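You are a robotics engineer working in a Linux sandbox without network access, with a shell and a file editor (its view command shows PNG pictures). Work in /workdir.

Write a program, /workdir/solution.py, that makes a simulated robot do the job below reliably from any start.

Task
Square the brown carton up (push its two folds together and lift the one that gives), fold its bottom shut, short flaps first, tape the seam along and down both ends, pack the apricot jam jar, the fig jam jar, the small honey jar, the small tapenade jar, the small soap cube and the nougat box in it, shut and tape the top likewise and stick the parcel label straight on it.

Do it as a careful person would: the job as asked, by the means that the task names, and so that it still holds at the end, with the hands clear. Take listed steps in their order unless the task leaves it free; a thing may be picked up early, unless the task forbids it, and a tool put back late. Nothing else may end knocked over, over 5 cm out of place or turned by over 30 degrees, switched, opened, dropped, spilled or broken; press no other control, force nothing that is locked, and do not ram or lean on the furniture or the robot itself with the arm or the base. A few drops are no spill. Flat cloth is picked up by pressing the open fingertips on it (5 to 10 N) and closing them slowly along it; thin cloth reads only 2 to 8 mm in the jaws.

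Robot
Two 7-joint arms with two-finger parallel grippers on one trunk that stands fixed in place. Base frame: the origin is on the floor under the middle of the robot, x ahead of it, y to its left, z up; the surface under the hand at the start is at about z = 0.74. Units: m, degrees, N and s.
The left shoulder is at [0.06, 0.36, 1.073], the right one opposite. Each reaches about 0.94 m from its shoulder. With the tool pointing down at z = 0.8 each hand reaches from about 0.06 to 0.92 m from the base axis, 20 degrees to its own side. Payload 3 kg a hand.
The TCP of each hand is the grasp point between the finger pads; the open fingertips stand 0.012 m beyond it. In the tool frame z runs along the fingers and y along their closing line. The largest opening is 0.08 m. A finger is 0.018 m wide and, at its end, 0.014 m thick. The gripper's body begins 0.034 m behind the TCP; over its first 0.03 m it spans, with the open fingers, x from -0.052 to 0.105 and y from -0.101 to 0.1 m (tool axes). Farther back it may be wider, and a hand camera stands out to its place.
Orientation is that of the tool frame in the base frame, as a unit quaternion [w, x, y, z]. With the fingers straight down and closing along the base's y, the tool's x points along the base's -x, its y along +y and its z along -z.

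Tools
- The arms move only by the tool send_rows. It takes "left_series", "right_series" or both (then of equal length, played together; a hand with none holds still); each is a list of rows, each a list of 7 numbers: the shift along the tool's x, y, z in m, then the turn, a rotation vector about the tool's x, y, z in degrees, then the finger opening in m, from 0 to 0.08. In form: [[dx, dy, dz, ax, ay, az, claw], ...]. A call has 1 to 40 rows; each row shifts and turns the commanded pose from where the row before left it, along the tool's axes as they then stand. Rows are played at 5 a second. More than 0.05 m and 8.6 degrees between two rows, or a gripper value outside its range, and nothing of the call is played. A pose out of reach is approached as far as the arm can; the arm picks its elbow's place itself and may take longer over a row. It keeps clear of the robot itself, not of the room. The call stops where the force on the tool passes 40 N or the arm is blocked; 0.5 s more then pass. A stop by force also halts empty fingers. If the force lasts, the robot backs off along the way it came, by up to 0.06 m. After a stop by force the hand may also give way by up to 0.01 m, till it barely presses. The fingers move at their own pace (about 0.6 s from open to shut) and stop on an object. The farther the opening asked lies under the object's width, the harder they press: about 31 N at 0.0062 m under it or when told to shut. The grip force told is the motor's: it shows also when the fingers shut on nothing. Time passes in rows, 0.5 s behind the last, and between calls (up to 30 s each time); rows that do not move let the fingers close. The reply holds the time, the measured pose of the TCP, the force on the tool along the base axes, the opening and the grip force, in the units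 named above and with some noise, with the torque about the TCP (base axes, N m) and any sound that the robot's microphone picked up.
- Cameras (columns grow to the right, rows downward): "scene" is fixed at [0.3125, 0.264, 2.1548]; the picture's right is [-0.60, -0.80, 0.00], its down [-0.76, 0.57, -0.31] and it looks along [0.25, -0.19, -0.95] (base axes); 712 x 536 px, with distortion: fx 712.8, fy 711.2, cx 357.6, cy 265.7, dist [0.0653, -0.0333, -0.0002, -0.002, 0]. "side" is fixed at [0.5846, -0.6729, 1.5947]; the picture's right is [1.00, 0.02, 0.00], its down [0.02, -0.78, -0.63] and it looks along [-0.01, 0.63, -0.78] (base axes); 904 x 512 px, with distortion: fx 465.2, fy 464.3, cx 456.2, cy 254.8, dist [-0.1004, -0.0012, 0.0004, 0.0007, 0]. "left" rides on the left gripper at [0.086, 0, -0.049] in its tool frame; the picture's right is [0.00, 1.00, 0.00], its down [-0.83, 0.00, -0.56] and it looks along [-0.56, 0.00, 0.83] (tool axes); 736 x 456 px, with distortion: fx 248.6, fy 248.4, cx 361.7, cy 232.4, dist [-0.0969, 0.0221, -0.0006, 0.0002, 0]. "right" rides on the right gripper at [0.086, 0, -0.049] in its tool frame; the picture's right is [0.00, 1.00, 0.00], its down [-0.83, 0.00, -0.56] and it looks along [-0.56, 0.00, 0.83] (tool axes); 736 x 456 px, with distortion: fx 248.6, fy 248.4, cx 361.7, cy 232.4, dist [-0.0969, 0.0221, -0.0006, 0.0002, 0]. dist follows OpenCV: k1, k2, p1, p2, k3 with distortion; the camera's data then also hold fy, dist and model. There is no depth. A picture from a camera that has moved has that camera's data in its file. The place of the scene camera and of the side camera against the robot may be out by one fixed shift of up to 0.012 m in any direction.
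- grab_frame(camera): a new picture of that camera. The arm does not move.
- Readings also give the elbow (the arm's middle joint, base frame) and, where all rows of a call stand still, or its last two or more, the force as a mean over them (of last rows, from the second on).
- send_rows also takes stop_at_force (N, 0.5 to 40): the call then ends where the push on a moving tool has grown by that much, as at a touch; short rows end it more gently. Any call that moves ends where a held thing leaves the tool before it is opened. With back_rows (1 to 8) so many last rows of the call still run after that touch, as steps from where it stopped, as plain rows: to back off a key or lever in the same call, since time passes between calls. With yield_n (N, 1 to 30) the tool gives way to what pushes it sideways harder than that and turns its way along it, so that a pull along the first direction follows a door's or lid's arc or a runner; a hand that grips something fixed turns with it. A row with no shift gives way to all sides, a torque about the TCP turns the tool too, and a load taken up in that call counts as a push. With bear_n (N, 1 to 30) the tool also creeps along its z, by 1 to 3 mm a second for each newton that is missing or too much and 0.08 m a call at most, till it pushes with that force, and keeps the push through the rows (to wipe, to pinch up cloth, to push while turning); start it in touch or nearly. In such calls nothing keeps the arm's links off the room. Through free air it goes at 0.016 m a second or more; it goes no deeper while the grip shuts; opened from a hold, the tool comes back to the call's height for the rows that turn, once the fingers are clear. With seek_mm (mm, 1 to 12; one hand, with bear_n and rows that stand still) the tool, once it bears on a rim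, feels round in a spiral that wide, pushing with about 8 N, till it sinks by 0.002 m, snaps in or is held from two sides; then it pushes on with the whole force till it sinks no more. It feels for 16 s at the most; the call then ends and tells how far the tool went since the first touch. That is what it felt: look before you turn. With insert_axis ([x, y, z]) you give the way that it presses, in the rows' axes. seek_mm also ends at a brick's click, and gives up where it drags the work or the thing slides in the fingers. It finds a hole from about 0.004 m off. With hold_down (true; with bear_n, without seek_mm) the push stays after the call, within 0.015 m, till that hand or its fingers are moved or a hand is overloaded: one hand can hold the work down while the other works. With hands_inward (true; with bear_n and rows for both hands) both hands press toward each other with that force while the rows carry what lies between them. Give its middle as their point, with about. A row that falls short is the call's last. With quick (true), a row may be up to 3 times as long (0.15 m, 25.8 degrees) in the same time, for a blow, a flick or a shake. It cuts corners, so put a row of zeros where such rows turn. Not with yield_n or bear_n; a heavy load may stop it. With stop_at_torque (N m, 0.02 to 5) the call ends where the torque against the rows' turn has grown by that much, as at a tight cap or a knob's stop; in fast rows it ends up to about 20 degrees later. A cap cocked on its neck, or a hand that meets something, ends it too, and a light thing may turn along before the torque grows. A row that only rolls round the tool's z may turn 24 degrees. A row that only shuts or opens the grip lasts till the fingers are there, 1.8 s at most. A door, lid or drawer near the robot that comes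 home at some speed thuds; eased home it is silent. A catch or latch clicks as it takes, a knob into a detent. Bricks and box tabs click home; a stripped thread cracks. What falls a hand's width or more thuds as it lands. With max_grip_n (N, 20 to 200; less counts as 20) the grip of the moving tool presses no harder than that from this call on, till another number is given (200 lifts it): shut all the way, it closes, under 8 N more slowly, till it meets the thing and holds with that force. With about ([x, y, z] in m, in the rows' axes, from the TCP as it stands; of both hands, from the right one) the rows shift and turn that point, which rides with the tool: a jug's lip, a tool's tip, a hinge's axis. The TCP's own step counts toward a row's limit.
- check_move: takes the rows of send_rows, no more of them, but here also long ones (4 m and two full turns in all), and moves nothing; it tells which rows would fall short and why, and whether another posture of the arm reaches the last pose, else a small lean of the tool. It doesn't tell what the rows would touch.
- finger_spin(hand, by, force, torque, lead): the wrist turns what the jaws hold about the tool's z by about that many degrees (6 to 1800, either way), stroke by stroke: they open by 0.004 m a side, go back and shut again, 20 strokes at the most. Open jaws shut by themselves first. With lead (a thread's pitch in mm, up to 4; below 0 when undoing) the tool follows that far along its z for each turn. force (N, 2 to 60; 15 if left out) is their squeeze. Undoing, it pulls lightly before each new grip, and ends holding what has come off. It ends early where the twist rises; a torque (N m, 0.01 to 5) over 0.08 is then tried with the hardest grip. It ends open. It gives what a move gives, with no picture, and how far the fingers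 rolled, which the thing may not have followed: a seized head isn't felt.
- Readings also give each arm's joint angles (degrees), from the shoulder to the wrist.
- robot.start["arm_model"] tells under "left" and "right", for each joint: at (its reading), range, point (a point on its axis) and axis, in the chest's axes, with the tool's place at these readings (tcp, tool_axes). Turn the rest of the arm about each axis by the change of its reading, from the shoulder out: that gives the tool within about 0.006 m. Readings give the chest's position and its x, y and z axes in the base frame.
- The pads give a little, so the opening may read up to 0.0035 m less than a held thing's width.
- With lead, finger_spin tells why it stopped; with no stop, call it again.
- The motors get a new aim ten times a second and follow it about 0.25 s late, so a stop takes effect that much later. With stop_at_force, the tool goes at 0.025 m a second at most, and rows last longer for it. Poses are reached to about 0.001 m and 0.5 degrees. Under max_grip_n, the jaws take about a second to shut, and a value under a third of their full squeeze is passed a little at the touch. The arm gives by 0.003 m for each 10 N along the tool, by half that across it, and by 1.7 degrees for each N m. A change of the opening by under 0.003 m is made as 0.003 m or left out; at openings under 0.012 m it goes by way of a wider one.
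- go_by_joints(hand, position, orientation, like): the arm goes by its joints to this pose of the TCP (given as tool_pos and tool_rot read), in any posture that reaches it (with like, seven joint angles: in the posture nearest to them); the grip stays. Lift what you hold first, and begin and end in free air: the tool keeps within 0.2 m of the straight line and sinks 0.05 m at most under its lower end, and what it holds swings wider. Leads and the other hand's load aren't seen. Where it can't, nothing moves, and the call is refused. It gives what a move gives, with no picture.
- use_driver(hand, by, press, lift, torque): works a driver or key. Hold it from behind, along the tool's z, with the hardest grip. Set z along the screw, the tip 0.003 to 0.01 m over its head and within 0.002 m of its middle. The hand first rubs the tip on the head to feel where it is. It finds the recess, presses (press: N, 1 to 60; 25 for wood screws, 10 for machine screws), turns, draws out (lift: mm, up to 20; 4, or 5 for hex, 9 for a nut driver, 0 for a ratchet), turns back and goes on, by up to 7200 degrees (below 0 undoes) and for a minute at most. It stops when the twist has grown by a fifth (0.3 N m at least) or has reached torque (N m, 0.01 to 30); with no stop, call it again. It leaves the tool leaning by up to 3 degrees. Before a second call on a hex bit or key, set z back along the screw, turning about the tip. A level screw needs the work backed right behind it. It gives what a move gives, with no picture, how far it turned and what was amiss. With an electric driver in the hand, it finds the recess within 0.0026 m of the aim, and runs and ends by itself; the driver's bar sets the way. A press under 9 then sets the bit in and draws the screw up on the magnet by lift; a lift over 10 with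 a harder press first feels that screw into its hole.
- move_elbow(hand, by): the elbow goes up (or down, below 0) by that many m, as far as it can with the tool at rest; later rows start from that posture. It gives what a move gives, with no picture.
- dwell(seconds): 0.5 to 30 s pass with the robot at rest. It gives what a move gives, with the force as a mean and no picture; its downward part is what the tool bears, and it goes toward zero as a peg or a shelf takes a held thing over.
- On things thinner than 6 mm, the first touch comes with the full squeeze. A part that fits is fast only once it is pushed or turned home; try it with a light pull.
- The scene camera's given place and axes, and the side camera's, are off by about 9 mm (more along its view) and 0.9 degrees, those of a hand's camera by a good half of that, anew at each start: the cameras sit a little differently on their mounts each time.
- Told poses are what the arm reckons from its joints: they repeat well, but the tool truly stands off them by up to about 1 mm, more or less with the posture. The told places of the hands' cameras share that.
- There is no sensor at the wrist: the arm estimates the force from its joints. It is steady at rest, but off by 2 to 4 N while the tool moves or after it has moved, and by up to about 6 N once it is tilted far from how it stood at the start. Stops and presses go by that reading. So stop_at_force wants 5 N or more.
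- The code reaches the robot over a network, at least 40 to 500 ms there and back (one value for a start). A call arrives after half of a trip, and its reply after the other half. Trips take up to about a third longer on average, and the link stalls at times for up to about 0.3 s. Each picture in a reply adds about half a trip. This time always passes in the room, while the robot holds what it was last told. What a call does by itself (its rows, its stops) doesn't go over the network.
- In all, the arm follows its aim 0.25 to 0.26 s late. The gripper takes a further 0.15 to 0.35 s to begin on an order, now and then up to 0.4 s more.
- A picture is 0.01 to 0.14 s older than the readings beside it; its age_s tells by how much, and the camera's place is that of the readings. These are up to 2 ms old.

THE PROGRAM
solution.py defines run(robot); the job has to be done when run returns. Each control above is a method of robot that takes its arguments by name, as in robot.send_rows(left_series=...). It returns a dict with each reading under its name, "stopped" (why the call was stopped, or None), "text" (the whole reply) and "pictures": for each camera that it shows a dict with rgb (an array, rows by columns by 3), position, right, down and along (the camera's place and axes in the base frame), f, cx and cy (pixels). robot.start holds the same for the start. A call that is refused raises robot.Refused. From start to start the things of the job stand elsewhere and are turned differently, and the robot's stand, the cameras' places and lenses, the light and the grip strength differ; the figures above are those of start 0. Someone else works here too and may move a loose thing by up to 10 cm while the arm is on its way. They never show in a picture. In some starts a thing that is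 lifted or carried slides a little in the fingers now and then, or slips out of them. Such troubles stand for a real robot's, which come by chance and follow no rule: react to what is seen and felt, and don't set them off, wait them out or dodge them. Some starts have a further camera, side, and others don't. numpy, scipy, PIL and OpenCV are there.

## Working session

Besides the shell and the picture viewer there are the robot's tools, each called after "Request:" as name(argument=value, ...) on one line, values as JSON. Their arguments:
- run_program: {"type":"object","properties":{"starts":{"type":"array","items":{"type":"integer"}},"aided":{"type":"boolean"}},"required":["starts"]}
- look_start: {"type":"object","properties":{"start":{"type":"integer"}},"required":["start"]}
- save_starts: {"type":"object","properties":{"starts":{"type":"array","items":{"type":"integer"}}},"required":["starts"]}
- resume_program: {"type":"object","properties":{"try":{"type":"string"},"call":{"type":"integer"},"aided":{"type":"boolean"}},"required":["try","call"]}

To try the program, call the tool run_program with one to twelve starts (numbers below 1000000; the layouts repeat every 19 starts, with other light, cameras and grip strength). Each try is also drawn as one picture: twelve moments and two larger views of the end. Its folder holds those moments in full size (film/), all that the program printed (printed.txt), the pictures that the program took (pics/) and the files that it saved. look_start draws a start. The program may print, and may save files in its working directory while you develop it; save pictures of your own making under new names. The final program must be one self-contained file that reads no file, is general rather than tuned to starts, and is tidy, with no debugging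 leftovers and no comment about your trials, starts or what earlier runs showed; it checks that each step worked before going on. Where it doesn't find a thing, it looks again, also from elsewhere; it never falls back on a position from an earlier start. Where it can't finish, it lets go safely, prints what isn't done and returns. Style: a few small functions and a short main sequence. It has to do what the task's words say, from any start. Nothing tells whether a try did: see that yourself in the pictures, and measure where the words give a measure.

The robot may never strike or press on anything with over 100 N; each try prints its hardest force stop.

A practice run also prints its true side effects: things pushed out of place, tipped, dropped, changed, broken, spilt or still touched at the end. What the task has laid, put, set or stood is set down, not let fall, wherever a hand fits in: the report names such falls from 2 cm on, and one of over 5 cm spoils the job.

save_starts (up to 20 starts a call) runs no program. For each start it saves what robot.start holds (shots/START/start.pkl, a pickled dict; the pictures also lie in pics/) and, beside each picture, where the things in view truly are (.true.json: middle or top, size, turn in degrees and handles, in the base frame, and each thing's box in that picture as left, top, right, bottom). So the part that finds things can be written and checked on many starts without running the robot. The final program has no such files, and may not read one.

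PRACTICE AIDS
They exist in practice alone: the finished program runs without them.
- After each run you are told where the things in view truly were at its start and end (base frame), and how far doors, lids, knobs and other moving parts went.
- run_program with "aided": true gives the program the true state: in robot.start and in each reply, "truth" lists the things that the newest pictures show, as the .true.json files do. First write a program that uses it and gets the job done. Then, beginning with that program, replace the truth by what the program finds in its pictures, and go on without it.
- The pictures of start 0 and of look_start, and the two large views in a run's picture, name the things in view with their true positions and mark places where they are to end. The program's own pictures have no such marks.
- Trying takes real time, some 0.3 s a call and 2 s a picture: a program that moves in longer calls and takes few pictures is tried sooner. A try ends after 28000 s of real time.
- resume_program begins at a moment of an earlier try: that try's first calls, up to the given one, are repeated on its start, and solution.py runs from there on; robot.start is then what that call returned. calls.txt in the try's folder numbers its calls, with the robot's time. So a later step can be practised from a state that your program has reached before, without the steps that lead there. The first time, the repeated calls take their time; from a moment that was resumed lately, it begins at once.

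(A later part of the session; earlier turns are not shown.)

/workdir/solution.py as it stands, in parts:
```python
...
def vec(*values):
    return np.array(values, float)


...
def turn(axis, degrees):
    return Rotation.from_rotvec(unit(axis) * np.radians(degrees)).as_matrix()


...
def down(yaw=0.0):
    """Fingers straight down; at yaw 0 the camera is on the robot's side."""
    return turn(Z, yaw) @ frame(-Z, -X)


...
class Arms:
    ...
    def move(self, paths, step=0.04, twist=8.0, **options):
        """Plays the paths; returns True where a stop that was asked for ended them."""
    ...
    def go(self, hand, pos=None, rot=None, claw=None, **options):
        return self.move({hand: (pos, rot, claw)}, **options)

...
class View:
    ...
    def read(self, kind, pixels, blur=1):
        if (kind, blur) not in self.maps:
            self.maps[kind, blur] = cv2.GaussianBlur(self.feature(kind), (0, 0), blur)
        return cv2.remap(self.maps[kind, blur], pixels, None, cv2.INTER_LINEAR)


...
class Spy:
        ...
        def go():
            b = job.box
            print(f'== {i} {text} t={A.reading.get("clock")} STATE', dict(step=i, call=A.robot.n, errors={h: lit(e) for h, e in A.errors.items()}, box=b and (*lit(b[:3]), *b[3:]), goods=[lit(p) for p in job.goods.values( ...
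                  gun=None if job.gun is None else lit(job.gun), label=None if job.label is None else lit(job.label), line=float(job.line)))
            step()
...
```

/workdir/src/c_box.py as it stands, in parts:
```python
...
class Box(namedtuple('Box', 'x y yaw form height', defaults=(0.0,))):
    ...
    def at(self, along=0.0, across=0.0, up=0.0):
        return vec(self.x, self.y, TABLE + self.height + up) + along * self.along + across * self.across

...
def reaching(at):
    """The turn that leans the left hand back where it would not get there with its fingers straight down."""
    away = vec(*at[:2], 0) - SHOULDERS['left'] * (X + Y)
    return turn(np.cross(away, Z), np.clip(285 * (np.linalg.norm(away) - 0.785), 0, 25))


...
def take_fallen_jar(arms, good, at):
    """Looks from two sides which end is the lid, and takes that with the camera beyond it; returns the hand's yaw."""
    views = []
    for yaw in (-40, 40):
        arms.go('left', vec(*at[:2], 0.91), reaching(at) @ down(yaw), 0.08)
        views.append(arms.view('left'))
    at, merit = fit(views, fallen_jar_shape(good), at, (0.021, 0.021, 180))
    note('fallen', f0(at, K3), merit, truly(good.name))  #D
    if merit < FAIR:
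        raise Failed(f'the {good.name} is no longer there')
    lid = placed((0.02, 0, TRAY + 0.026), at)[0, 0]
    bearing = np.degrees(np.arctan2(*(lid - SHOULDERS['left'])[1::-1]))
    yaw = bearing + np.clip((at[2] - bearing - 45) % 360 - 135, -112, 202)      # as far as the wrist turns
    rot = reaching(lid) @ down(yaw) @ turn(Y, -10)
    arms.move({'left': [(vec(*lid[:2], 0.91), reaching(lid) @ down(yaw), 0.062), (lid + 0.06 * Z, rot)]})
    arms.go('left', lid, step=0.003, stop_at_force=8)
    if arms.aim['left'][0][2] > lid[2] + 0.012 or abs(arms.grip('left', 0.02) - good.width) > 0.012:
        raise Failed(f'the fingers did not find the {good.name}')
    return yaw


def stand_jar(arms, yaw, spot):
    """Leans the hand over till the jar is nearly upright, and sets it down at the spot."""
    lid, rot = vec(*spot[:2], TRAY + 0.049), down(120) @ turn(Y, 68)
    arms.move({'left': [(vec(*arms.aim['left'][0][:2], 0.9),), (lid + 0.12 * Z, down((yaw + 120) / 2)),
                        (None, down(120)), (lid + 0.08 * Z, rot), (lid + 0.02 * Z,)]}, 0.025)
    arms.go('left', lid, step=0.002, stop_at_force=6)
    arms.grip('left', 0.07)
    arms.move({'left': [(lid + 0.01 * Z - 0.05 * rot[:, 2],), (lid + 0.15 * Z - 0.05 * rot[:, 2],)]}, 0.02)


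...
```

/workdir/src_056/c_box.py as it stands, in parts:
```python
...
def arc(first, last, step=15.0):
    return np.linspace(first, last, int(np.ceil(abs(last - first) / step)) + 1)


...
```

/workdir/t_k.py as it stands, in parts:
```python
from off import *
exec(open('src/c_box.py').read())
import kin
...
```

```bash
cd /workdir && cat src/d_job.py; cat e_jar.py; cat e_full.py; cat src/y_dev.py
```

```text
# ---------------------------------------------------------------- looking

TRIES = 3
SURVEY = ((0.45, 0.28, 1.08, 0, 0), (0.58, 0.36, 1.0, 60, 0), (0.6, 0.42, 0.98, 60, 34),     # x, y, z, yaw, tilt
          (0.66, 0.3, 0.98, 0, 34), (0.58, 0.24, 1.0, -60, 0), (0.52, 0.36, 0.98, 0, 0), (0.58, 0.16, 1.04, 0, 0))
VIEWPOINTS = ((0.65, 0.28), (0.65, 0.5), (0.8, 0.35), (0.52, 0.35), (0.65, 0.1))


def calibrate(arms):
    """Looks over the table from several poses to learn how the cameras sit on the hands."""
    pictures = {h: [] for h in HANDS}
    arms.home()
    for x, y, z, yaw, tilt in SURVEY:
        arms.move({h: (vec(x, 0, z) + y * s, turn(Z, yaw * s[1]) @ lean(-X, -tilt, -1)) for h, s in SIDES.items()})
        for hand in HANDS:
            pictures[hand].append(arms.view(hand).picture)
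    arms.errors, arms.views = {h: mount_error(pictures[h]) for h in HANDS}, {}


def best_match(view, shapes, guess):
    """Merit, number and pose of the shape that matches best."""
    found = []
    for number, shape in enumerate(shapes):
        pose, merit = fit([view], shape, guess, (0.2, 0.2, shape.spin))
        found.append((merit, number, (*pose[:2], (pose[2] + 180) % 360 - 180)))
        if merit > SURE:
            break
    return max(found)


def find(arms, hand, name, shapes, last=None):
    """Looks for a thing from above where it last was, then from elsewhere; returns its pose and its shape's number."""
    spots, best = [vec(x, y * SIDES[hand][1], 0) for x, y in VIEWPOINTS], (0,)
    for spot in spots if last is None else [last, *spots]:
        for _ in range(2):
            over = vec(min(spot[0] - 0.03, 0.74), spot[1], 0.98)
            if np.linalg.norm(arms.aim[hand][0] - over) > 0.001:
                with suppress(Failed):
                    arms.go(hand, over, down(), 0.08)
            merit, number, pose = found = best_match(arms.view(hand), shapes, spot)
            beneath = np.linalg.norm((pose - spot)[:2]) < 0.05
            if merit > SURE and (beneath or last is None):
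                return vec(*pose), number
            best = max(best, found)
            if beneath or merit < FAIR:
                break
            spot = vec(*pose)
    if best[0] < CLEAR:
        raise Failed(f'the {name} is nowhere to be seen')
    return vec(*best[2]), best[1]


def find_good(arms, good, last=None):
    """The thing's pose, and whether it has fallen over."""
    return find(arms, 'left', good.name, [good_shape(good, TRAY)] + [fallen_jar_shape(good)] * abs(good.slot[0]), last)


def find_gun(arms, last=None):
    """The gun's pose, and how it rests."""
    shapes = [gun_shape(1), gun_shape(-1), standing_gun_shape(1), standing_gun_shape(-1)]
    pose, number = find(arms, 'right', 'tape gun', shapes, last)
    return pose, ('roll up', 'plate up', 'on edge', 'on edge')[number]


def find_label(arms, last=None):
    return find(arms, 'right', 'label', [label_shape(FEEDER, 'slate')], last)[0]


def see_carton(arms, *guesses, hands=HANDS, enough=FAIR):
    """Looks at the carton; returns the guess that fits best, moved to where the carton is."""
    top = max(guess.shape.lines[..., 2].max() for guess in guesses)
    for back, aside in ((0.04, 0.2), (0.1, 0.26), (-0.03, 0.17)):
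        arms.park({h: vec(guesses[0].x - back, guesses[0].y, max(top + 0.17, 1.04)) + aside * SIDES[h] for h in hands})
        fits = [(*fit([arms.view(h) for h in hands], guess.shape, vec(*guess[:3]),
                      (0.14, 0.25, 180) if guess.form in FLAT else (0.11, 0.11, 40)), guess) for guess in guesses]
        pose, merit, guess = max(fits, key=lambda found: found[1])
        if merit > enough:
            return Box(*pose, *guess[3:])
    raise Failed('the carton is not to be seen in the form that it should have')


def is_taped(arms, box):
    """Whether tape lies on both sides of the seam, all along it, and down both end walls."""
    def tape_at(hand, places):
        view = arms.view(hand)
        points = np.array([[box.at(along, across, up) for across in (-0.01, 0.01, -0.05, 0.05)] for along, up in places])
        tone = view.read('tone', view.pixels(points))
        note(hand, f0((tone[:, :2] - tone[:, 2:].min(1, keepdims=True)).ravel(), 100))  #D
        return tone[:, :2] > tone[:, 2:].min(1, keepdims=True) + 0.22

    seam = [(along, 0) for along in np.linspace(-0.09, 0.09, 7)]
    parts = [tape_at('left', seam) | tape_at('right', seam)]
    arms.move({'left': (box.at(-0.18, 0.2, 0.16), down(-25)), 'right': (box.at(0.2, -0.12, 0.12), turn(Y, -15) @ down(130))})
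    parts += [tape_at(hand, [(end, -depth) for depth in (0.015, 0.022, 0.03)]) for hand, end in zip(HANDS, (-HALF_LONG, HALF_LONG))]
    return min(part.mean() for part in parts) > 0.8


def is_packed(arms, box, good):
    arms.go('left', box.at(-0.01, 0, 0.16), down(), 0.08)
    slot = vec(*box.at(0.066 * good.slot[0], 0.033 * good.slot[1])[:2], box.yaw)
    return fit([arms.view('left')], good_shape(good, TABLE + 0.006), slot, (0.02, 0.02, 0 if good.slot[0] else 25))[1] > FAIR


# ---------------------------------------------------------------- the job

class Job:
    """The steps of the job, each of which is checked and, if need be, done again."""

    def __init__(self, arms):
        self.arms, self.box, self.goods, self.gun, self.label, self.line = arms, None, {}, None, None, 0.0

    def advance(self, goal, act, *details, halfway=()):
        """Acts on the carton till it is seen to be like `goal`; a miss may leave it in one of the forms `halfway`."""
        for _ in range(TRIES):
            box = self.box
            with self.arms.trying():
                act(self.arms, box, *details or [goal])
            self.box = see_carton(self.arms, *dict.fromkeys([goal, box, *(box._replace(form=form) for form in halfway)]))
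            if self.box[3:] == goal[3:] and abs(self.box.yaw - goal.yaw) < 30:
                return
        raise Failed('the carton does not take the form that it should')

    def bend(self, form, act, *details):
        self.advance(self.box._replace(form=form), act, *details, halfway=set(product(*zip(self.box.form, form))))

    def look_round(self):
        calibrate(self.arms)
        self.goods = {good: find_good(self.arms, good)[0] for good in GOODS}
        self.gun, self.label = find_gun(self.arms)[0], find_label(self.arms)
        self.box = see_carton(self.arms, Box(0.62, 0, -90, 'flat'))

    def square_up(self):
        gun = placed([(0.035, 0.0075, 0.048), (-0.06, -0.017, 0.02), (-0.12, -0.017, 0.02)], self.gun)[0]
        things, flat = np.vstack([gun, *((x, y, 0.06) for x, y, _ in self.goods.values())]), self.box
        self.line = np.clip(free_place(vec(0.585, -0.02), (0.115, 0.14), 0, things, [0.585])[1], -0.08, 0.045)
        room = free_place(vec(*flat[:2]), (0.205, 0.118), flat.yaw, things, np.linspace(0.56, 0.73 - 0.17 * abs(cos(flat.yaw)), 8))
        if np.linalg.norm(room - flat[:2]) > 0.012:         # the hands need room at its folds
            self.advance(Box(*room, *flat[2:]), drag_flat)
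        x, y = free_place(vec(0.57, (self.box.y - 0.01) / 2), (0.205, 0.118), -90, things, [0.57])
        self.advance(Box(x, y - 0.02, 0, 'tube'), square_up, halfway=FLAT)

    def fold_bottom(self):
        self.advance(Box(0.6, self.line, 90, UPRIGHT, ON_FLAPS), stand_up)
        self.bend((53, 53, 0, 0), bend_short, 112)
        self.advance(self.box._replace(x=0.6, y=self.line, yaw=0), swing_round)
        self.bend((53, 53, -27, -27), bend_long, -58, (5, 5))

    def turn_over(self):
        self.advance(Box(0.6, self.line, 0, 'on end'), tip_over)
        self.advance(Box(0.57, self.line, 0, UPRIGHT, ON_BOTTOM), stand_up)
        self.bend((0, 0, -76, -65), bend_long, (-148, -125), (0, 5))
        self.bend((-50, -50, -76, -65), bend_short, -100)

    def right_jar(self, good, spot):
        with self.arms.trying('left'):
            stand_jar(self.arms, take_fallen_jar(self.arms, good, self.goods[good]), spot)
            self.goods[good] = spot
        self.arms.posture('left', USUAL, vec(min(spot[0], 0.7), spot[1], 1.0), down())

    def pack(self, good, free_spot):
        """Returns whether the thing got into the carton. A fallen jar is only stood up, if there is a spot for that."""
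        for spin in (0, 90, 45 * abs(good.slot[0])):
            self.goods[good], fallen = at, _ = find_good(self.arms, good, self.goods[good])
            if self.box.holds(at):
                return True
            if fallen:
                return free_spot is not None and self.right_jar(good, free_spot)
            with self.arms.trying('left'):
                take_good(self.arms, good, at, spin)
                put_good(self.arms, self.box, good)
            if is_packed(self.arms, self.box, good):
                return True
            self.box = see_carton(self.arms, self.box, hands=['left'])

    def pack_goods(self):
        """A thing that can't be got at, or has fallen over, waits till the others are out of its way."""
        waiting, tray = list(GOODS), np.mean(list(self.goods.values()), 0) * (X + Y)
        self.arms.home('right')
        for free_spot, good in product([None] + [tray] * (TRIES + 1), GOODS):
            with self.arms.trying('left'):
                if good in waiting and self.pack(good, free_spot):
                    waiting.remove(good)
        if waiting:
            raise Failed('the carton lacks the ' + ' and the '.join(good.name for good in waiting))

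    def fold_top(self):
        self.box = see_carton(self.arms, self.box)
        self.bend((57, 57, -76, -65), bend_short, 116)
        self.bend((57, 57, -27, -27), bend_long, 0, (35, 35))

    def take_gun(self):
        """Takes the gun by its handle; where the hand finds no room to get down, it first moves the gun a little."""
        for _ in range(TRIES + 1):
            self.gun = find_gun(self.arms, self.gun)[0]
            with self.arms.trying('right'):
                if grip_gun(self.arms, *on_handle(self.gun)) < 0.004:
                    return
                lay_gun(self.arms, self.gun + 0.015 * Y, 0.025)
        raise Failed('the hand does not get hold of the tape gun')

    def restore_gun(self):
        """Sees that the gun lies in its place with its roll up, however it came down."""
        gun = self.gun
        for _ in range(3 * TRIES):
            gun, rest = find_gun(self.arms, gun)
            if rest == 'roll up' and is_near(gun, self.gun, 0.012, 8):
                return
            with self.arms.trying('right'):
                if rest == 'on edge':
                    topple_gun(self.arms, gun)
                elif rest == 'plate up':
                    flip_gun(self.arms, gun, self.gun)
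                else:
                    spin = 180 * (gun[2] < -70)         # the wrist turns only so far that way
                    grip_gun(self.arms, *on_handle(gun, spin))
                    lay_gun(self.arms, self.gun, 0.1, spin, self.box.y - 0.29)
            self.arms.home('right')
        raise Failed('the tape gun does not get back to its place')

    def straighten(self):
        """Brings the shut carton back to where both hands can work at it, if it has been pushed away."""
        goal = self.box._replace(x=0.585, y=self.line, yaw=0)
        if not is_near(vec(*self.box[:3]), goal[:3], 0.045, 7):
            with self.arms.trying():
                slide_shut(self.arms, self.box, goal)
            self.box = see_carton(self.arms, *(goal._replace(form=form) for form in (SHUT, AJAR)))

    def shut(self):
        """Folds the long flaps over the short ones, where the left hand keeps them."""
        for _ in range(TRIES):
            with self.arms.trying():
                fold_long_flaps(self.arms, self.box)
                self.box = see_carton(self.arms, self.box._replace(form=SHUT), hands=['right'], enough=0.23)
                return
            self.box = see_carton(self.arms, self.box, self.box._replace(form=AJAR))
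        raise Failed('the long flaps do not get shut')

    def seal(self):
        """A strip that has torn on the way gets a second one over it."""
        for attempt in range(2 * TRIES):
            self.shut()
            pressing = self.arms.aim['left']
            self.take_gun()
            taping = Taping(self.arms, self.box)
            with self.arms.trying():
                self.arms.go('left', *pressing)
                taping.run(self.gun)
            self.arms.home('left')
            self.restore_gun()
            self.box = see_carton(self.arms, self.box, self.box._replace(form=AJAR))
            self.straighten()
            if is_taped(self.arms, self.box) and (attempt > 1 or not taping.torn):
                self.box = see_carton(self.arms, self.box._replace(form=SHUT))
                return self.arms.home()
        raise Failed('the tape does not lie as it should')

    def stick_label(self):
        for _ in range(TRIES):
            self.label = find_label(self.arms, self.label)
            with self.arms.trying():
                lay_label(self.arms, self.box, take_label(self.arms, self.label))
            self.box = box = see_carton(self.arms, self.box)
            pose, merit = fit([self.arms.view(h) for h in HANDS], label_shape(box.at()[2]), vec(*box[:3]), (0.05, 0.05, 30))
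            note('label off', turn(Z, -box.yaw)[:2, :2] @ (pose - box[:3])[:2], pose[2] - box.yaw, merit)  #D
            if merit > CLEAR and abs(pose[2] - box.yaw) < 8:
                return
        raise Failed('the label does not lie straight on the carton')


def is_near(pose, other, distance, degrees):
    return np.linalg.norm((pose - other)[:2]) < distance and abs(pose[2] - other[2]) < degrees


def run(robot):
    job = Job(Arms(robot))
    steps = [('find the things', job.look_round), ('square the carton up', job.square_up),
             ('fold the bottom', job.fold_bottom), ('shut and tape the bottom', job.seal), ('turn the carton over', job.turn_over),
             ('pack the goods', job.pack_goods), ('fold the top', job.fold_top), ('shut and tape the top', job.seal),
             ('stick the label on', job.stick_label), ('take the hands clear', job.arms.home)]
    steps = prepare(job, steps)  #D
    for done, (_, step) in enumerate(steps):
        try:
            step()
        except Failed as trouble:
            abort(trouble)  #D
            job.arms.let_go()
            print(f'Stopped, as {trouble}. Not done:', '; '.join(text for text, _ in steps[done:]))
            return
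STATE=None
CALL0=0
def experiment(job, steps):
    arms=job.arms
    def tests():
        calibrate(arms); job.goods={g: find_good(arms,g)[0] for g in GOODS}
        tray=np.mean(list(job.goods.values()),0)*(X+Y)
        rng=np.random.default_rng(int(tray[0]*1e5)); jar=GOODS[rng.integers(4)]
        flat=see_carton(arms, Box(0.62,0,-90,'flat')); arms.home('right')
        spots=[flat.at(a,b) for a,b in ((0.03,-0.06),(0.03,0.06),(0.12,-0.06),(0.12,0.06),(0.075,0))]
        for g,p in zip([g for g in GOODS if g!=jar],spots):
            with arms.trying('left'):
                take_good(arms,g,job.goods[g],0)
                arms.move({'left':[(vec(*arms.aim['left'][0][:2],0.9),),over_good(g,(p[0],p[1],0),0.09)[:2],over_good(g,(p[0],p[1],0),0.009)[:2]]})
                arms.grip('left',0.066); arms.shift('left',0.1*Z)
        for k in range(4):
            at,fallen=find_good(arms,jar,job.goods[jar]); job.goods[jar]=at
            if not fallen:
                with arms.trying('left'):
                    take_good(arms,jar,at,0); yaw=rng.uniform(-110,170); p=tray+vec(*rng.uniform(-0.07,0.07,2),0); p[0]=min(p[0],0.72)
                    arms.move({'left':[(vec(*arms.aim['left'][0][:2],0.9),),(p+0.9*Z,down(yaw/2-45)),(None,down(yaw)),(p+0.87*Z,down(yaw)@turn(Y,58)),(p+0.825*Z,)]})
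                    arms.grip('left',0.07); arms.shift('left',0.1*Z-0.03*arms.aim['left'][1][:,2]); job.goods[jar]=p
                arms.posture('left',USUAL,vec(0.6,tray[1],1.0),down())
                at,fallen=find_good(arms,jar,job.goods[jar]); job.goods[jar]=at
            print('CASE',k,jar.name,'fallen',fallen,truly(jar.name))
            if fallen:
                with arms.trying('left'): job.right_jar(jar,tray)
                snap('righted','left'); print('AFTER',truly(jar.name),'spot',f0(tray,1e3))
    return [('tests',tests)]
STATE=None
CALL0=STATE['call'] if STATE else 0
def experiment(job, steps):
    shut = job.shut
    def limited():
        if A.reading['clock'] > 1300: raise Failed('dev time limit')
        shut()
    job.shut = limited
    return steps


# ================= development harness
import builtins, json, sys, time
def print(*a, **k):
    with open('log.txt', 'a') as f: builtins.print(*a, file=f)
np.set_printoptions(precision=4, suppress=True, linewidth=200)
def f0(v, k=1): return ','.join('%.0f' % x for x in np.asarray(v)*k)
K3 = vec(1e3, 1e3, 1)
SKIP = ('call', 'move', 'go', 'shift', 'grip', 'follow', 'view', 'posture', 'home', 'fit', 'tape_at', 'snap', 'note', 'who', 'best_match', 'inhand')
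def who():
    f = sys._getframe(2)
    while f.f_code.co_name in SKIP or f.f_code.co_name[0] == '<': f = f.f_back
    return f.f_code.co_name
class Spy:
    def __init__(s, robot): s.r = robot; s.n = CALL0; s.start = robot.start; s.Refused = robot.Refused; s.truth = {}; s.all = {}; s.take(robot.start); s.tag = None
    def take(s, rep):
        if rep.get('truth'): s.truth = {t['name']: t for t in rep['truth']}; s.all.update(s.truth)
    def __getattr__(s, k):
        def call(**kw):
            s.n += 1; w = who(); rep = getattr(s.r, k)(**kw); s.take(rep)
            if k == 'grab_frame':
                p = rep['pictures'][kw['camera']]
                with open('looks.jsonl', 'a') as f:
                    f.write(json.dumps(dict(tag=s.tag or w, cam=kw['camera'], call=s.n, position=list(map(float, p['position'])), truth=s.truth, err=list(A.errors.get(kw['camera'], [])),
                        pose=[A.pose(h)[0].tolist()+A.pose(h)[1].ravel().tolist()+[A.width(h)] for h in HANDS]))+'\n')
                return rep
            notes = [l.replace('heard: ', '') for l in rep.get('text', '').split('\n') if ': [' not in l and '_width' not in l and '_grasp' not in l and not l.startswith(('clock', 'stop'))]
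            hs = [h for h in HANDS if h+'_series' in kw or kw.get('hand') == h]
            print(f'#{s.n} {w}', *[f"|{h[0]} {f0(rep[h+'_tool_pos'],1e3)} e {f0(vec(*rep[h+'_tool_pos'])-A.aim[h][0],1e3)} F {f0(rep[h+'_force'])}" + (f" w {1e3*rep[h+'_width']:.1f}" if rep[h+'_grasp_force'] > 3 else '') for h in hs],
                  '|', state(), *(['NOTE', notes] if notes else []), *(['STOP', rep['stopped'][:90]] if rep.get('stopped') else []))
            return rep
        return call
def state():
    T = A.robot.truth; c = T.get('brown carton', {}); i = T.get('brown carton inside', {}); g = T.get('green tape gun')
    a = {''.join(w[0] for w in k.split()[2:4]).upper(): t['now'] for k, t in T.items() if 'now' in t and 'carton' in k}
    w = [180-v if k == 'BW' else v for k, v in a.items() if k[1] == 'W']
    return ('th %.0f ' % w[0] if w else '') + ' '.join('%s:%.0f' % kv for kv in sorted(a.items()) if kv[0][1] != 'W' and abs(kv[1]) > 1.5) + (f" in {f0(i['top'],1000)} y{i['yaw']:.0f}" if i else '')
def note(*a): print('   >', *a)
def snap(tag, *cams):
    A.robot.tag = tag
    for c in cams: A.robot.grab_frame(camera=c)
    A.robot.tag = None
def inhand(tag):
    t=A.robot.truth.get('green tape gun'); p,R=A.pose('right')
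    if not t: return note(tag,'no truth')
    c,h=(vec(*t['centre'])-p)@R,(vec(*t['handles'][0])-p)@R; a=np.degrees(np.arctan2(c[2]-h[2],h[0]-c[0]))
    note(tag,'true slip',f0((h[0]-0.044*cos(a),h[2]+0.044*sin(a),-a),K3),'grip',A.reading['right_grasp_force'])
def truly(name):
    t = A.robot.truth.get(name) or A.robot.all.get(name)
    return t and f"true {f0(t['centre'],1e3)} y{t['yaw']:.0f} t{t['tilt']:.0f}"
def logged(fn, show):
    def wrapper(*a, **k):
        MERITS.clear(); t = time.process_time()
        try: r = fn(*a, **k)
        except Failed: print('   >', fn.__name__, 'FAILED', MERITS); raise
        print(f'   > {A.robot.n}', fn.__name__, show(r, *a), MERITS[-8:], '%.0fs' % (time.process_time()-t)); return r
    return wrapper
MERITS = []; _fit = fit
def fit(*a):
    r = _fit(*a); MERITS.append(round(float(r[1]), 2)); return r
FULL = {'tape gun': 'green tape gun', 'label': 'parcel label'}
find = logged(find, lambda r, a, h, name, *_: f'{name} {f0(r[0],K3)} n{r[1]} {truly(FULL.get(name, name))}')
see_carton = logged(see_carton, lambda r, *_: f'{f0(r[:3],K3)} {r.form} | {state()}')
is_packed = logged(is_packed, lambda r, a, b, g: f'{r} {g.name} box {f0(b[:3],K3)} {truly(g.name)}')
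def abort(trouble):
    print('FAILED', trouble); snap('abort', 'scene', 'left', 'right')
def lit(v): return np.round(np.asarray(v, float), 5).tolist()
def prepare(job, steps):
    def wrap(i, text, step):
        def go():
            b = job.box
            print(f'== {i} {text} t={A.reading.get("clock")} STATE', dict(step=i, call=A.robot.n, errors={h: lit(e) for h, e in A.errors.items()}, box=b and (*lit(b[:3]), *b[3:]), goods=[lit(p) for p in job.goods.values()],
                  gun=None if job.gun is None else lit(job.gun), label=None if job.label is None else lit(job.label), line=float(job.line)))
            step()
        return text, go
    steps = [wrap(i, *s) for i, s in enumerate(steps)]
    if STATE:
        A.errors = {h: vec(*e) for h, e in STATE['errors'].items()}; job.box = Box(*STATE['box']); job.goods = dict(zip(GOODS, np.array(STATE['goods'])))
        job.gun, job.label, job.line = vec(*STATE['gun']), vec(*STATE['label']), STATE['line']; steps = steps[STATE['step']:]
    return experiment(job, steps)
_run, _Arms = run, Arms
def Arms(robot):
    global A
    A = _Arms(robot); return A
def run(robot): _run(Spy(robot))
```

```bash
cd /workdir && cat e.py | head -30; cat > /tmp/p.py <<'EOF'
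s=open('src/c_box.py').read()
old=s[s.index("    yaw = bearing + np.clip((at[2] - bearing - 45)"):s.index("    arms.go('left', lid, step=0.003, stop_at_force=8)")]
new='''    yaw = bearing + np.clip((at[2] - bearing + 55) % 360 - 235, -210, 105)      # as far as the wrist turns
    rot = reaching(lid) @ down(yaw) @ turn(Y, -10)
    arms.move({'left': [(vec(*lid[:2], 0.91), reaching(lid) @ down(a), 0.062) for a in arc(40, yaw, 150)] + [(lid + 0.06 * Z, rot)]})
'''
s=s.replace(old,new)
old=s[s.index("    arms.move({'left': [(vec(*arms.aim['left'][0][:2], 0.9),), (lid + 0.12 * Z, down((yaw"):s.index("    arms.go('left', lid, step=0.002, stop_at_force=6)")]
new='''    arms.move({'left': [(vec(*arms.aim['left'][0][:2], 0.9),), *((lid + 0.12 * Z, down(a)) for a in arc(yaw, 90, 150)),
                        (lid + 0.08 * Z, rot), (lid + 0.02 * Z,)]}, 0.025)
'''
s=s.replace(old,new)
open('src/c_box.py','w').write(s)
EOF
python /tmp/p.py && sed -n '/^def take_fallen_jar/,/^# ---.*label/p' src/c_box.py; cp e_full.py e.py; ./B clean; python fake.py 2>&1 | tail -5; wc solution.py; grep -n 'note(\|snap(\|#D' solution.py
```

```text
STATE=None
CALL0=0
def experiment(job, steps):
    arms=job.arms
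    def tests():
        arms.home()
        for p in (vec(0.75,0.32,0.91),vec(0.58,0.25,0.91)):
          for sg in (1,-1):
            arms.posture('left',USUAL,p,down())
            for yaw in range(40,240,20):
                try: arms.go('left',p,down(sg*yaw))
                except Failed: print('J limit',sg*yaw,arms.reading['left_joint angles']); break
                print('J',sg*yaw,arms.reading['left_joint angles'])
          for yaw in (-130,-150,170,190):
            try: arms.posture('left',USUAL,p,down(yaw)); print('J by joints',yaw,arms.reading['left_joint angles'])
            except Failed as t: print('J refused',yaw,t)
    return [('tests',tests)]
def take_fallen_jar(arms, good, at):
    """Looks from two sides which end is the lid, and takes that with the camera beyond it; returns the hand's yaw."""
    views = []
    for yaw in (-40, 40):
        arms.go('left', vec(*at[:2], 0.91), reaching(at) @ down(yaw), 0.08)
        views.append(arms.view('left'))
    at, merit = fit(views, fallen_jar_shape(good), at, (0.021, 0.021, 180))
    note('fallen', f0(at, K3), merit, truly(good.name))  #D
    if merit < FAIR:
        raise Failed(f'the {good.name} is no longer there')
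    lid = placed((0.02, 0, TRAY + 0.026), at)[0, 0]
    bearing = np.degrees(np.arctan2(*(lid - SHOULDERS['left'])[1::-1]))
    yaw = bearing + np.clip((at[2] - bearing + 55) % 360 - 235, -210, 105)      # as far as the wrist turns
    rot = reaching(lid) @ down(yaw) @ turn(Y, -10)
    arms.move({'left': [(vec(*lid[:2], 0.91), reaching(lid) @ down(a), 0.062) for a in arc(40, yaw, 150)] + [(lid + 0.06 * Z, rot)]})
    arms.go('left', lid, step=0.003, stop_at_force=8)
    if arms.aim['left'][0][2] > lid[2] + 0.012 or abs(arms.grip('left', 0.02) - good.width) > 0.012:
        raise Failed(f'the fingers did not find the {good.name}')
    return yaw


def stand_jar(arms, yaw, spot):
    """Leans the hand over till the jar is nearly upright, and sets it down at the spot."""
    lid, rot = vec(*spot[:2], TRAY + 0.049), down(120) @ turn(Y, 68)
    arms.move({'left': [(vec(*arms.aim['left'][0][:2], 0.9),), *((lid + 0.12 * Z, down(a)) for a in arc(yaw, 90, 150)),
                        (lid + 0.08 * Z, rot), (lid + 0.02 * Z,)]}, 0.025)
    arms.go('left', lid, step=0.002, stop_at_force=6)
    arms.grip('left', 0.07)
    arms.move({'left': [(lid + 0.01 * Z - 0.05 * rot[:, 2],), (lid + 0.15 * Z - 0.05 * rot[:, 2],)]}, 0.02)


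# ---------------------------------------------------------------- label
UNDEFINED hand in top
UNDEFINED side in top
UNDEFINED form in top
UNDEFINED angle in top
unused ['flat_shape', 'run']
Trouble: the carton slides away from the roller
Trouble: the carton slides away from the roller
Trouble: the carton slides away from the roller
Stopped, as the tape does not lie as it should. Not done: shut and tape the bottom; turn the carton over; pack the goods; fold the top; shut and tape the top; stick the label on; take the hands clear
695.8999999999994 82
 1374  9039 70707 solution.py
```

Request:
run_program(starts=[119,120,121,122,123,124,125,126,127,128,129,130])

```text
start 119: the program ran to its end; ended at 1049 s after 410 calls; force stops 0; side effects: none; picture: runs/071_start119/film.png
truly, at the start (base frame, m): brown carton middle [0.607, 0.107, 0.741], turned -69.0 degrees; apricot jam jar middle [0.794, 0.37, 0.774], turned 91.0 degrees; brown carton inside top [0.568, 0.093, 0.813], turned -69.0 degrees; fig jam jar middle [0.792, 0.452, 0.774], turned 91.0 degrees; small honey jar middle [0.709, 0.369, 0.774], turned 91.0 degrees; small tapenade jar middle [0.707, 0.451, 0.774], turned 91.0 degrees; small soap cube middle [0.879, 0.372, 0.767], turned 91.0 degrees; nougat box middle [0.877, 0.454, 0.765], turned 91.0 degrees; parcel label middle [0.733, -0.415, 0.815], turned -88.0 degrees; brown carton back bottom flap middle [0.579, -0.053, 0.75], turned to 0.0 degrees (shut 90.0, open 0.0); brown carton right bottom flap middle [0.593, -0.08, 0.744], turned to -0.0 degrees (shut 90.0, open 0.0); brown carton front bottom flap middle [0.53, 0.078, 0.741], turned to 0.0 degrees (shut 90.0, open 0.0); brown carton left bottom flap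 middle [0.522, 0.108, 0.747], turned to 0.0 degrees (shut 90.0, open 0.0); brown carton back wall middle [0.657, -0.024, 0.75], turned to 178.0 degrees (shut 90.0, open 0.0); brown carton right wall middle [0.667, -0.052, 0.744], turned to 2.0 degrees (shut 90.0, open 0.0); brown carton left wall middle [0.597, 0.136, 0.747], turned to 2.0 degrees (shut 90.0, open 0.0)
truly, at the end (base frame, m): brown carton middle [0.574, 0.047, 0.789], turned -1.0 degrees; apricot jam jar middle [0.642, -0.057, 0.775], turned 91.0 degrees; brown carton inside top [0.572, -0.024, 0.747], turned -1.0 degrees; fig jam jar middle [0.636, 0.01, 0.775], turned 94.0 degrees; small honey jar middle [0.502, -0.054, 0.775], turned 89.0 degrees; small soap cube middle [0.566, -0.055, 0.765], turned 89.0 degrees; nougat box middle [0.569, 0.011, 0.763], turned 87.0 degrees; parcel label middle [0.566, 0.003, 0.838], turned -91.0 degrees; brown carton back top flap middle [0.574, -0.061, 0.836], turned to 90.1 degrees (shut 90.0, open 0.0); brown carton left top flap middle [0.507, -0.023, 0.833], turned to 89.9 degrees (shut 90.0, open 0.0); brown carton back wall middle [0.573, -0.096, 0.789], turned to 91.0 degrees (shut 90.0, open 0.0); brown carton front top flap middle [0.573, 0.012, 0.836], turned to 90.2 degrees (shut 90.0, open 0.0); green tape gun middle [0.648, -0.258, 0.769], turned 4.0 degrees; brown carton left wall middle [0.472, -0.023, 0.789], turned to 89.0 degrees (shut 90.0, open 0.0); brown carton right top flap middle [0.639, -0.026, 0.833], turned to 89.9 degrees (shut 90.0, open 0.0); brown carton back bottom flap middle [0.574, -0.061, 0.741], turned to 90.0 degrees (shut 90.0, open 0.0)
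truly, parts that move: brown carton back bottom flap turns from 90 (shut) to 0 (open) degrees: 0 at the start, -58.1 to 90.3 on the way, 90 at the end; brown carton right bottom flap turns from 90 (shut) to 0 (open) degrees: -0 at the start, -0 to 102.8 on the way, 89.7 at the end; brown carton front bottom flap turns from 90 (shut) to 0 (open) degrees: 0 at the start, -56.8 to 90.3 on the way, 90 at the end; brown carton left bottom flap turns from 90 (shut) to 0 (open) degrees: 0 at the start, 0 to 102.4 on the way, 89.7 at the end; brown carton back wall turns from 90 (shut) to 0 (open) degrees: 178 at the start, 45.2 to 178 on the way, 91 at the end; brown carton right wall turns from 90 (shut) to 0 (open) degrees: 2 at the start, 2 to 134.8 on the way, 89 at the end; brown carton left wall turns from 90 (shut) to 0 (open) degrees: 2 at the start, 2 to 100 on the way, 89 at the end; brown carton left top flap turns from 90 (shut) to 0 (open) degrees: 0 at the start, -98.7 to 111.2 on the way, 89.9 at the end

start 120: the program ran to its end; ended at 980 s after 398 calls; force stops 0; side effects: none; picture: runs/071_start120/film.png
truly, at the start (base frame, m): brown carton middle [0.562, -0.103, 0.741], turned -71.0 degrees; apricot jam jar middle [0.667, 0.182, 0.774], turned 12.0 degrees; brown carton inside top [0.523, -0.117, 0.813], turned -71.0 degrees; fig jam jar middle [0.747, 0.2, 0.774], turned 12.0 degrees; small honey jar middle [0.649, 0.266, 0.774], turned 12.0 degrees; small tapenade jar middle [0.729, 0.283, 0.774], turned 12.0 degrees; small soap cube middle [0.685, 0.099, 0.767], turned 12.0 degrees; nougat box middle [0.765, 0.116, 0.765], turned 12.0 degrees; parcel label middle [0.653, -0.568, 0.815], turned -73.0 degrees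; brown carton back wall middle [0.609, -0.235, 0.75], turned to 178.0 degrees (shut 90.0, open 0.0); brown carton back top flap middle [0.687, -0.207, 0.75], turned to 0.0 degrees (shut 90.0, open 0.0); brown carton back bottom flap middle [0.53, -0.262, 0.75], turned to 0.0 degrees (shut 90.0, open 0.0); brown carton right bottom flap middle [0.543, -0.29, 0.744], turned to -0.0 degrees (shut 90.0, open 0.0); brown carton front top flap middle [0.641, -0.075, 0.741], turned to 0.0 degrees (shut 90.0, open 0.0); green tape gun middle [0.604, -0.398, 0.769], turned 1.0 degrees; brown carton left wall middle [0.552, -0.074, 0.747], turned to 2.0 degrees (shut 90.0, open 0.0)
truly, at the end (base frame, m): brown carton middle [0.57, -0.01, 0.789], turned -1.0 degrees; apricot jam jar middle [0.631, -0.113, 0.775], turned 11.0 degrees; brown carton inside top [0.569, -0.082, 0.747], turned -1.0 degrees; fig jam jar middle [0.639, -0.047, 0.775], turned 13.0 degrees; small honey jar middle [0.501, -0.111, 0.775], turned 11.0 degrees; small tapenade jar middle [0.501, -0.044, 0.775], turned 10.0 degrees; small soap cube middle [0.572, -0.115, 0.765], turned 0.0 degrees; nougat box middle [0.571, -0.047, 0.763], turned -1.0 degrees; parcel label middle [0.562, -0.057, 0.838], turned -91.0 degrees; brown carton back top flap middle [0.57, -0.118, 0.836], turned to 90.1 degrees (shut 90.0, open 0.0); brown carton left top flap middle [0.504, -0.081, 0.833], turned to 89.9 degrees (shut 90.0, open 0.0); brown carton back wall middle [0.57, -0.154, 0.789], turned to 90.6 degrees (shut 90.0, open 0.0); brown carton left wall middle [0.468, -0.081, 0.789], turned to 89.4 degrees (shut 90.0, open 0.0); brown carton front top flap middle [0.569, -0.046, 0.836], turned to 90.2 degrees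 (shut 90.0, open 0.0); brown carton right top flap middle [0.636, -0.083, 0.833], turned to 89.9 degrees (shut 90.0, open 0.0); green tape gun middle [0.603, -0.405, 0.769], turned 4.0 degrees
truly, parts that move: brown carton back wall turns from 90 (shut) to 0 (open) degrees: 178 at the start, 45.9 to 178 on the way, 90.6 at the end; brown carton back top flap turns from 90 (shut) to 0 (open) degrees: 0 at the start, -123.7 to 90.3 on the way, 90.1 at the end; brown carton back bottom flap turns from 90 (shut) to 0 (open) degrees: 0 at the start, -57.3 to 90 on the way, 90 at the end; brown carton right bottom flap turns from 90 (shut) to 0 (open) degrees: -0 at the start, -0 to 102.9 on the way, 89.7 at the end; brown carton front top flap turns from 90 (shut) to 0 (open) degrees: 0 at the start, -144.4 to 90.3 on the way, 90.2 at the end; brown carton left wall turns from 90 (shut) to 0 (open) degrees: 2 at the start, 2 to 134.1 on the way, 89.4 at the end; brown carton front bottom flap turns from 90 (shut) to 0 (open) degrees: 0 at the start, -55.8 to 90.1 on the way, 90 at the end; brown carton left bottom flap turns from 90 (shut) to 0 (open) degrees: 0 at the start, 0 to 102.5 on the way, 89.7 at the end

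start 121: the program ran to its end; ended at 998 s after 404 calls; force stops 0; side effects: none; picture: runs/071_start121/film.png
truly, at the start (base frame, m): brown carton middle [0.631, 0.037, 0.741], turned -103.0 degrees; apricot jam jar middle [0.714, 0.342, 0.774], turned -22.0 degrees; brown carton inside top [0.59, 0.047, 0.813], turned -103.0 degrees; fig jam jar middle [0.79, 0.312, 0.774], turned -22.0 degrees; small honey jar middle [0.746, 0.421, 0.774], turned -22.0 degrees; small tapenade jar middle [0.822, 0.39, 0.774], turned -22.0 degrees; small soap cube middle [0.682, 0.264, 0.767], turned -22.0 degrees; nougat box middle [0.758, 0.233, 0.765], turned -22.0 degrees; parcel label middle [0.714, -0.51, 0.815], turned -90.0 degrees; brown carton back top flap middle [0.679, -0.118, 0.75], turned to 0.0 degrees (shut 90.0, open 0.0); brown carton right top flap middle [0.669, -0.147, 0.744], turned to -0.0 degrees (shut 90.0, open 0.0); brown carton back wall middle [0.599, -0.099, 0.75], turned to 178.0 degrees (shut 90.0, open 0.0); brown carton right wall middle [0.592, -0.129, 0.744], turned to 2.0 degrees (shut 90.0, open 0.0); brown carton back bottom flap middle [0.518, -0.08, 0.75], turned to 0.0 degrees (shut 90.0, open 0.0); brown carton right bottom flap middle [0.514, -0.11, 0.744], turned to -0.0 degrees (shut 90.0, open 0.0); brown carton front top flap middle [0.711, 0.018, 0.741], turned to 0.0 degrees (shut 90.0, open 0.0)
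truly, at the end (base frame, m): brown carton middle [0.57, 0.051, 0.789], turned 0.0 degrees; apricot jam jar middle [0.64, -0.049, 0.775], turned -21.0 degrees; brown carton inside top [0.57, -0.021, 0.747], turned 0.0 degrees; fig jam jar middle [0.639, 0.015, 0.775], turned -23.0 degrees; small honey jar middle [0.504, -0.053, 0.775], turned -22.0 degrees; small tapenade jar middle [0.503, 0.013, 0.775], turned -22.0 degrees; small soap cube middle [0.572, -0.053, 0.765], turned 1.0 degrees; nougat box middle [0.57, 0.014, 0.763], turned 1.0 degrees; parcel label middle [0.561, 0.007, 0.838], turned -90.0 degrees; brown carton back top flap middle [0.571, -0.057, 0.836], turned to 90.0 degrees (shut 90.0, open 0.0); brown carton left top flap middle [0.505, -0.021, 0.833], turned to 89.8 degrees (shut 90.0, open 0.0); brown carton back wall middle [0.572, -0.092, 0.789], turned to 90.7 degrees (shut 90.0, open 0.0); brown carton front top flap middle [0.57, 0.015, 0.836], turned to 90.2 degrees (shut 90.0, open 0.0); brown carton left wall middle [0.469, -0.021, 0.789], turned to 89.3 degrees (shut 90.0, open 0.0); green tape gun middle [0.659, -0.351, 0.769], turned 1.0 degrees; brown carton right top flap middle [0.637, -0.021, 0.833], turned to 89.8 degrees (shut 90.0, open 0.0)
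truly, parts that move: brown carton back top flap turns from 90 (shut) to 0 (open) degrees: 0 at the start, -123.9 to 90.3 on the way, 90 at the end; brown carton right top flap turns from 90 (shut) to 0 (open) degrees: -0 at the start, -98.5 to 112.4 on the way, 89.8 at the end; brown carton back wall turns from 90 (shut) to 0 (open) degrees: 178 at the start, 46 to 178 on the way, 90.7 at the end; brown carton right wall turns from 90 (shut) to 0 (open) degrees: 2 at the start, 2 to 134 on the way, 89.3 at the end; brown carton back bottom flap turns from 90 (shut) to 0 (open) degrees: 0 at the start, -57 to 90.3 on the way, 90 at the end; brown carton right bottom flap turns from 90 (shut) to 0 (open) degrees: -0 at the start, -0 to 102.4 on the way, 89.7 at the end; brown carton front top flap turns from 90 (shut) to 0 (open) degrees: 0 at the start, -145.6 to 90.3 on the way, 90.2 at the end; brown carton left bottom flap turns from 90 (shut) to 0 (open) degrees: 0 at the start, 0 to 102.8 on the way, 89.7 at the end

start 122: the program ran to its end; ended at 912 s after 398 calls; force stops 0; side effects: none; picture: runs/071_start122/film.png
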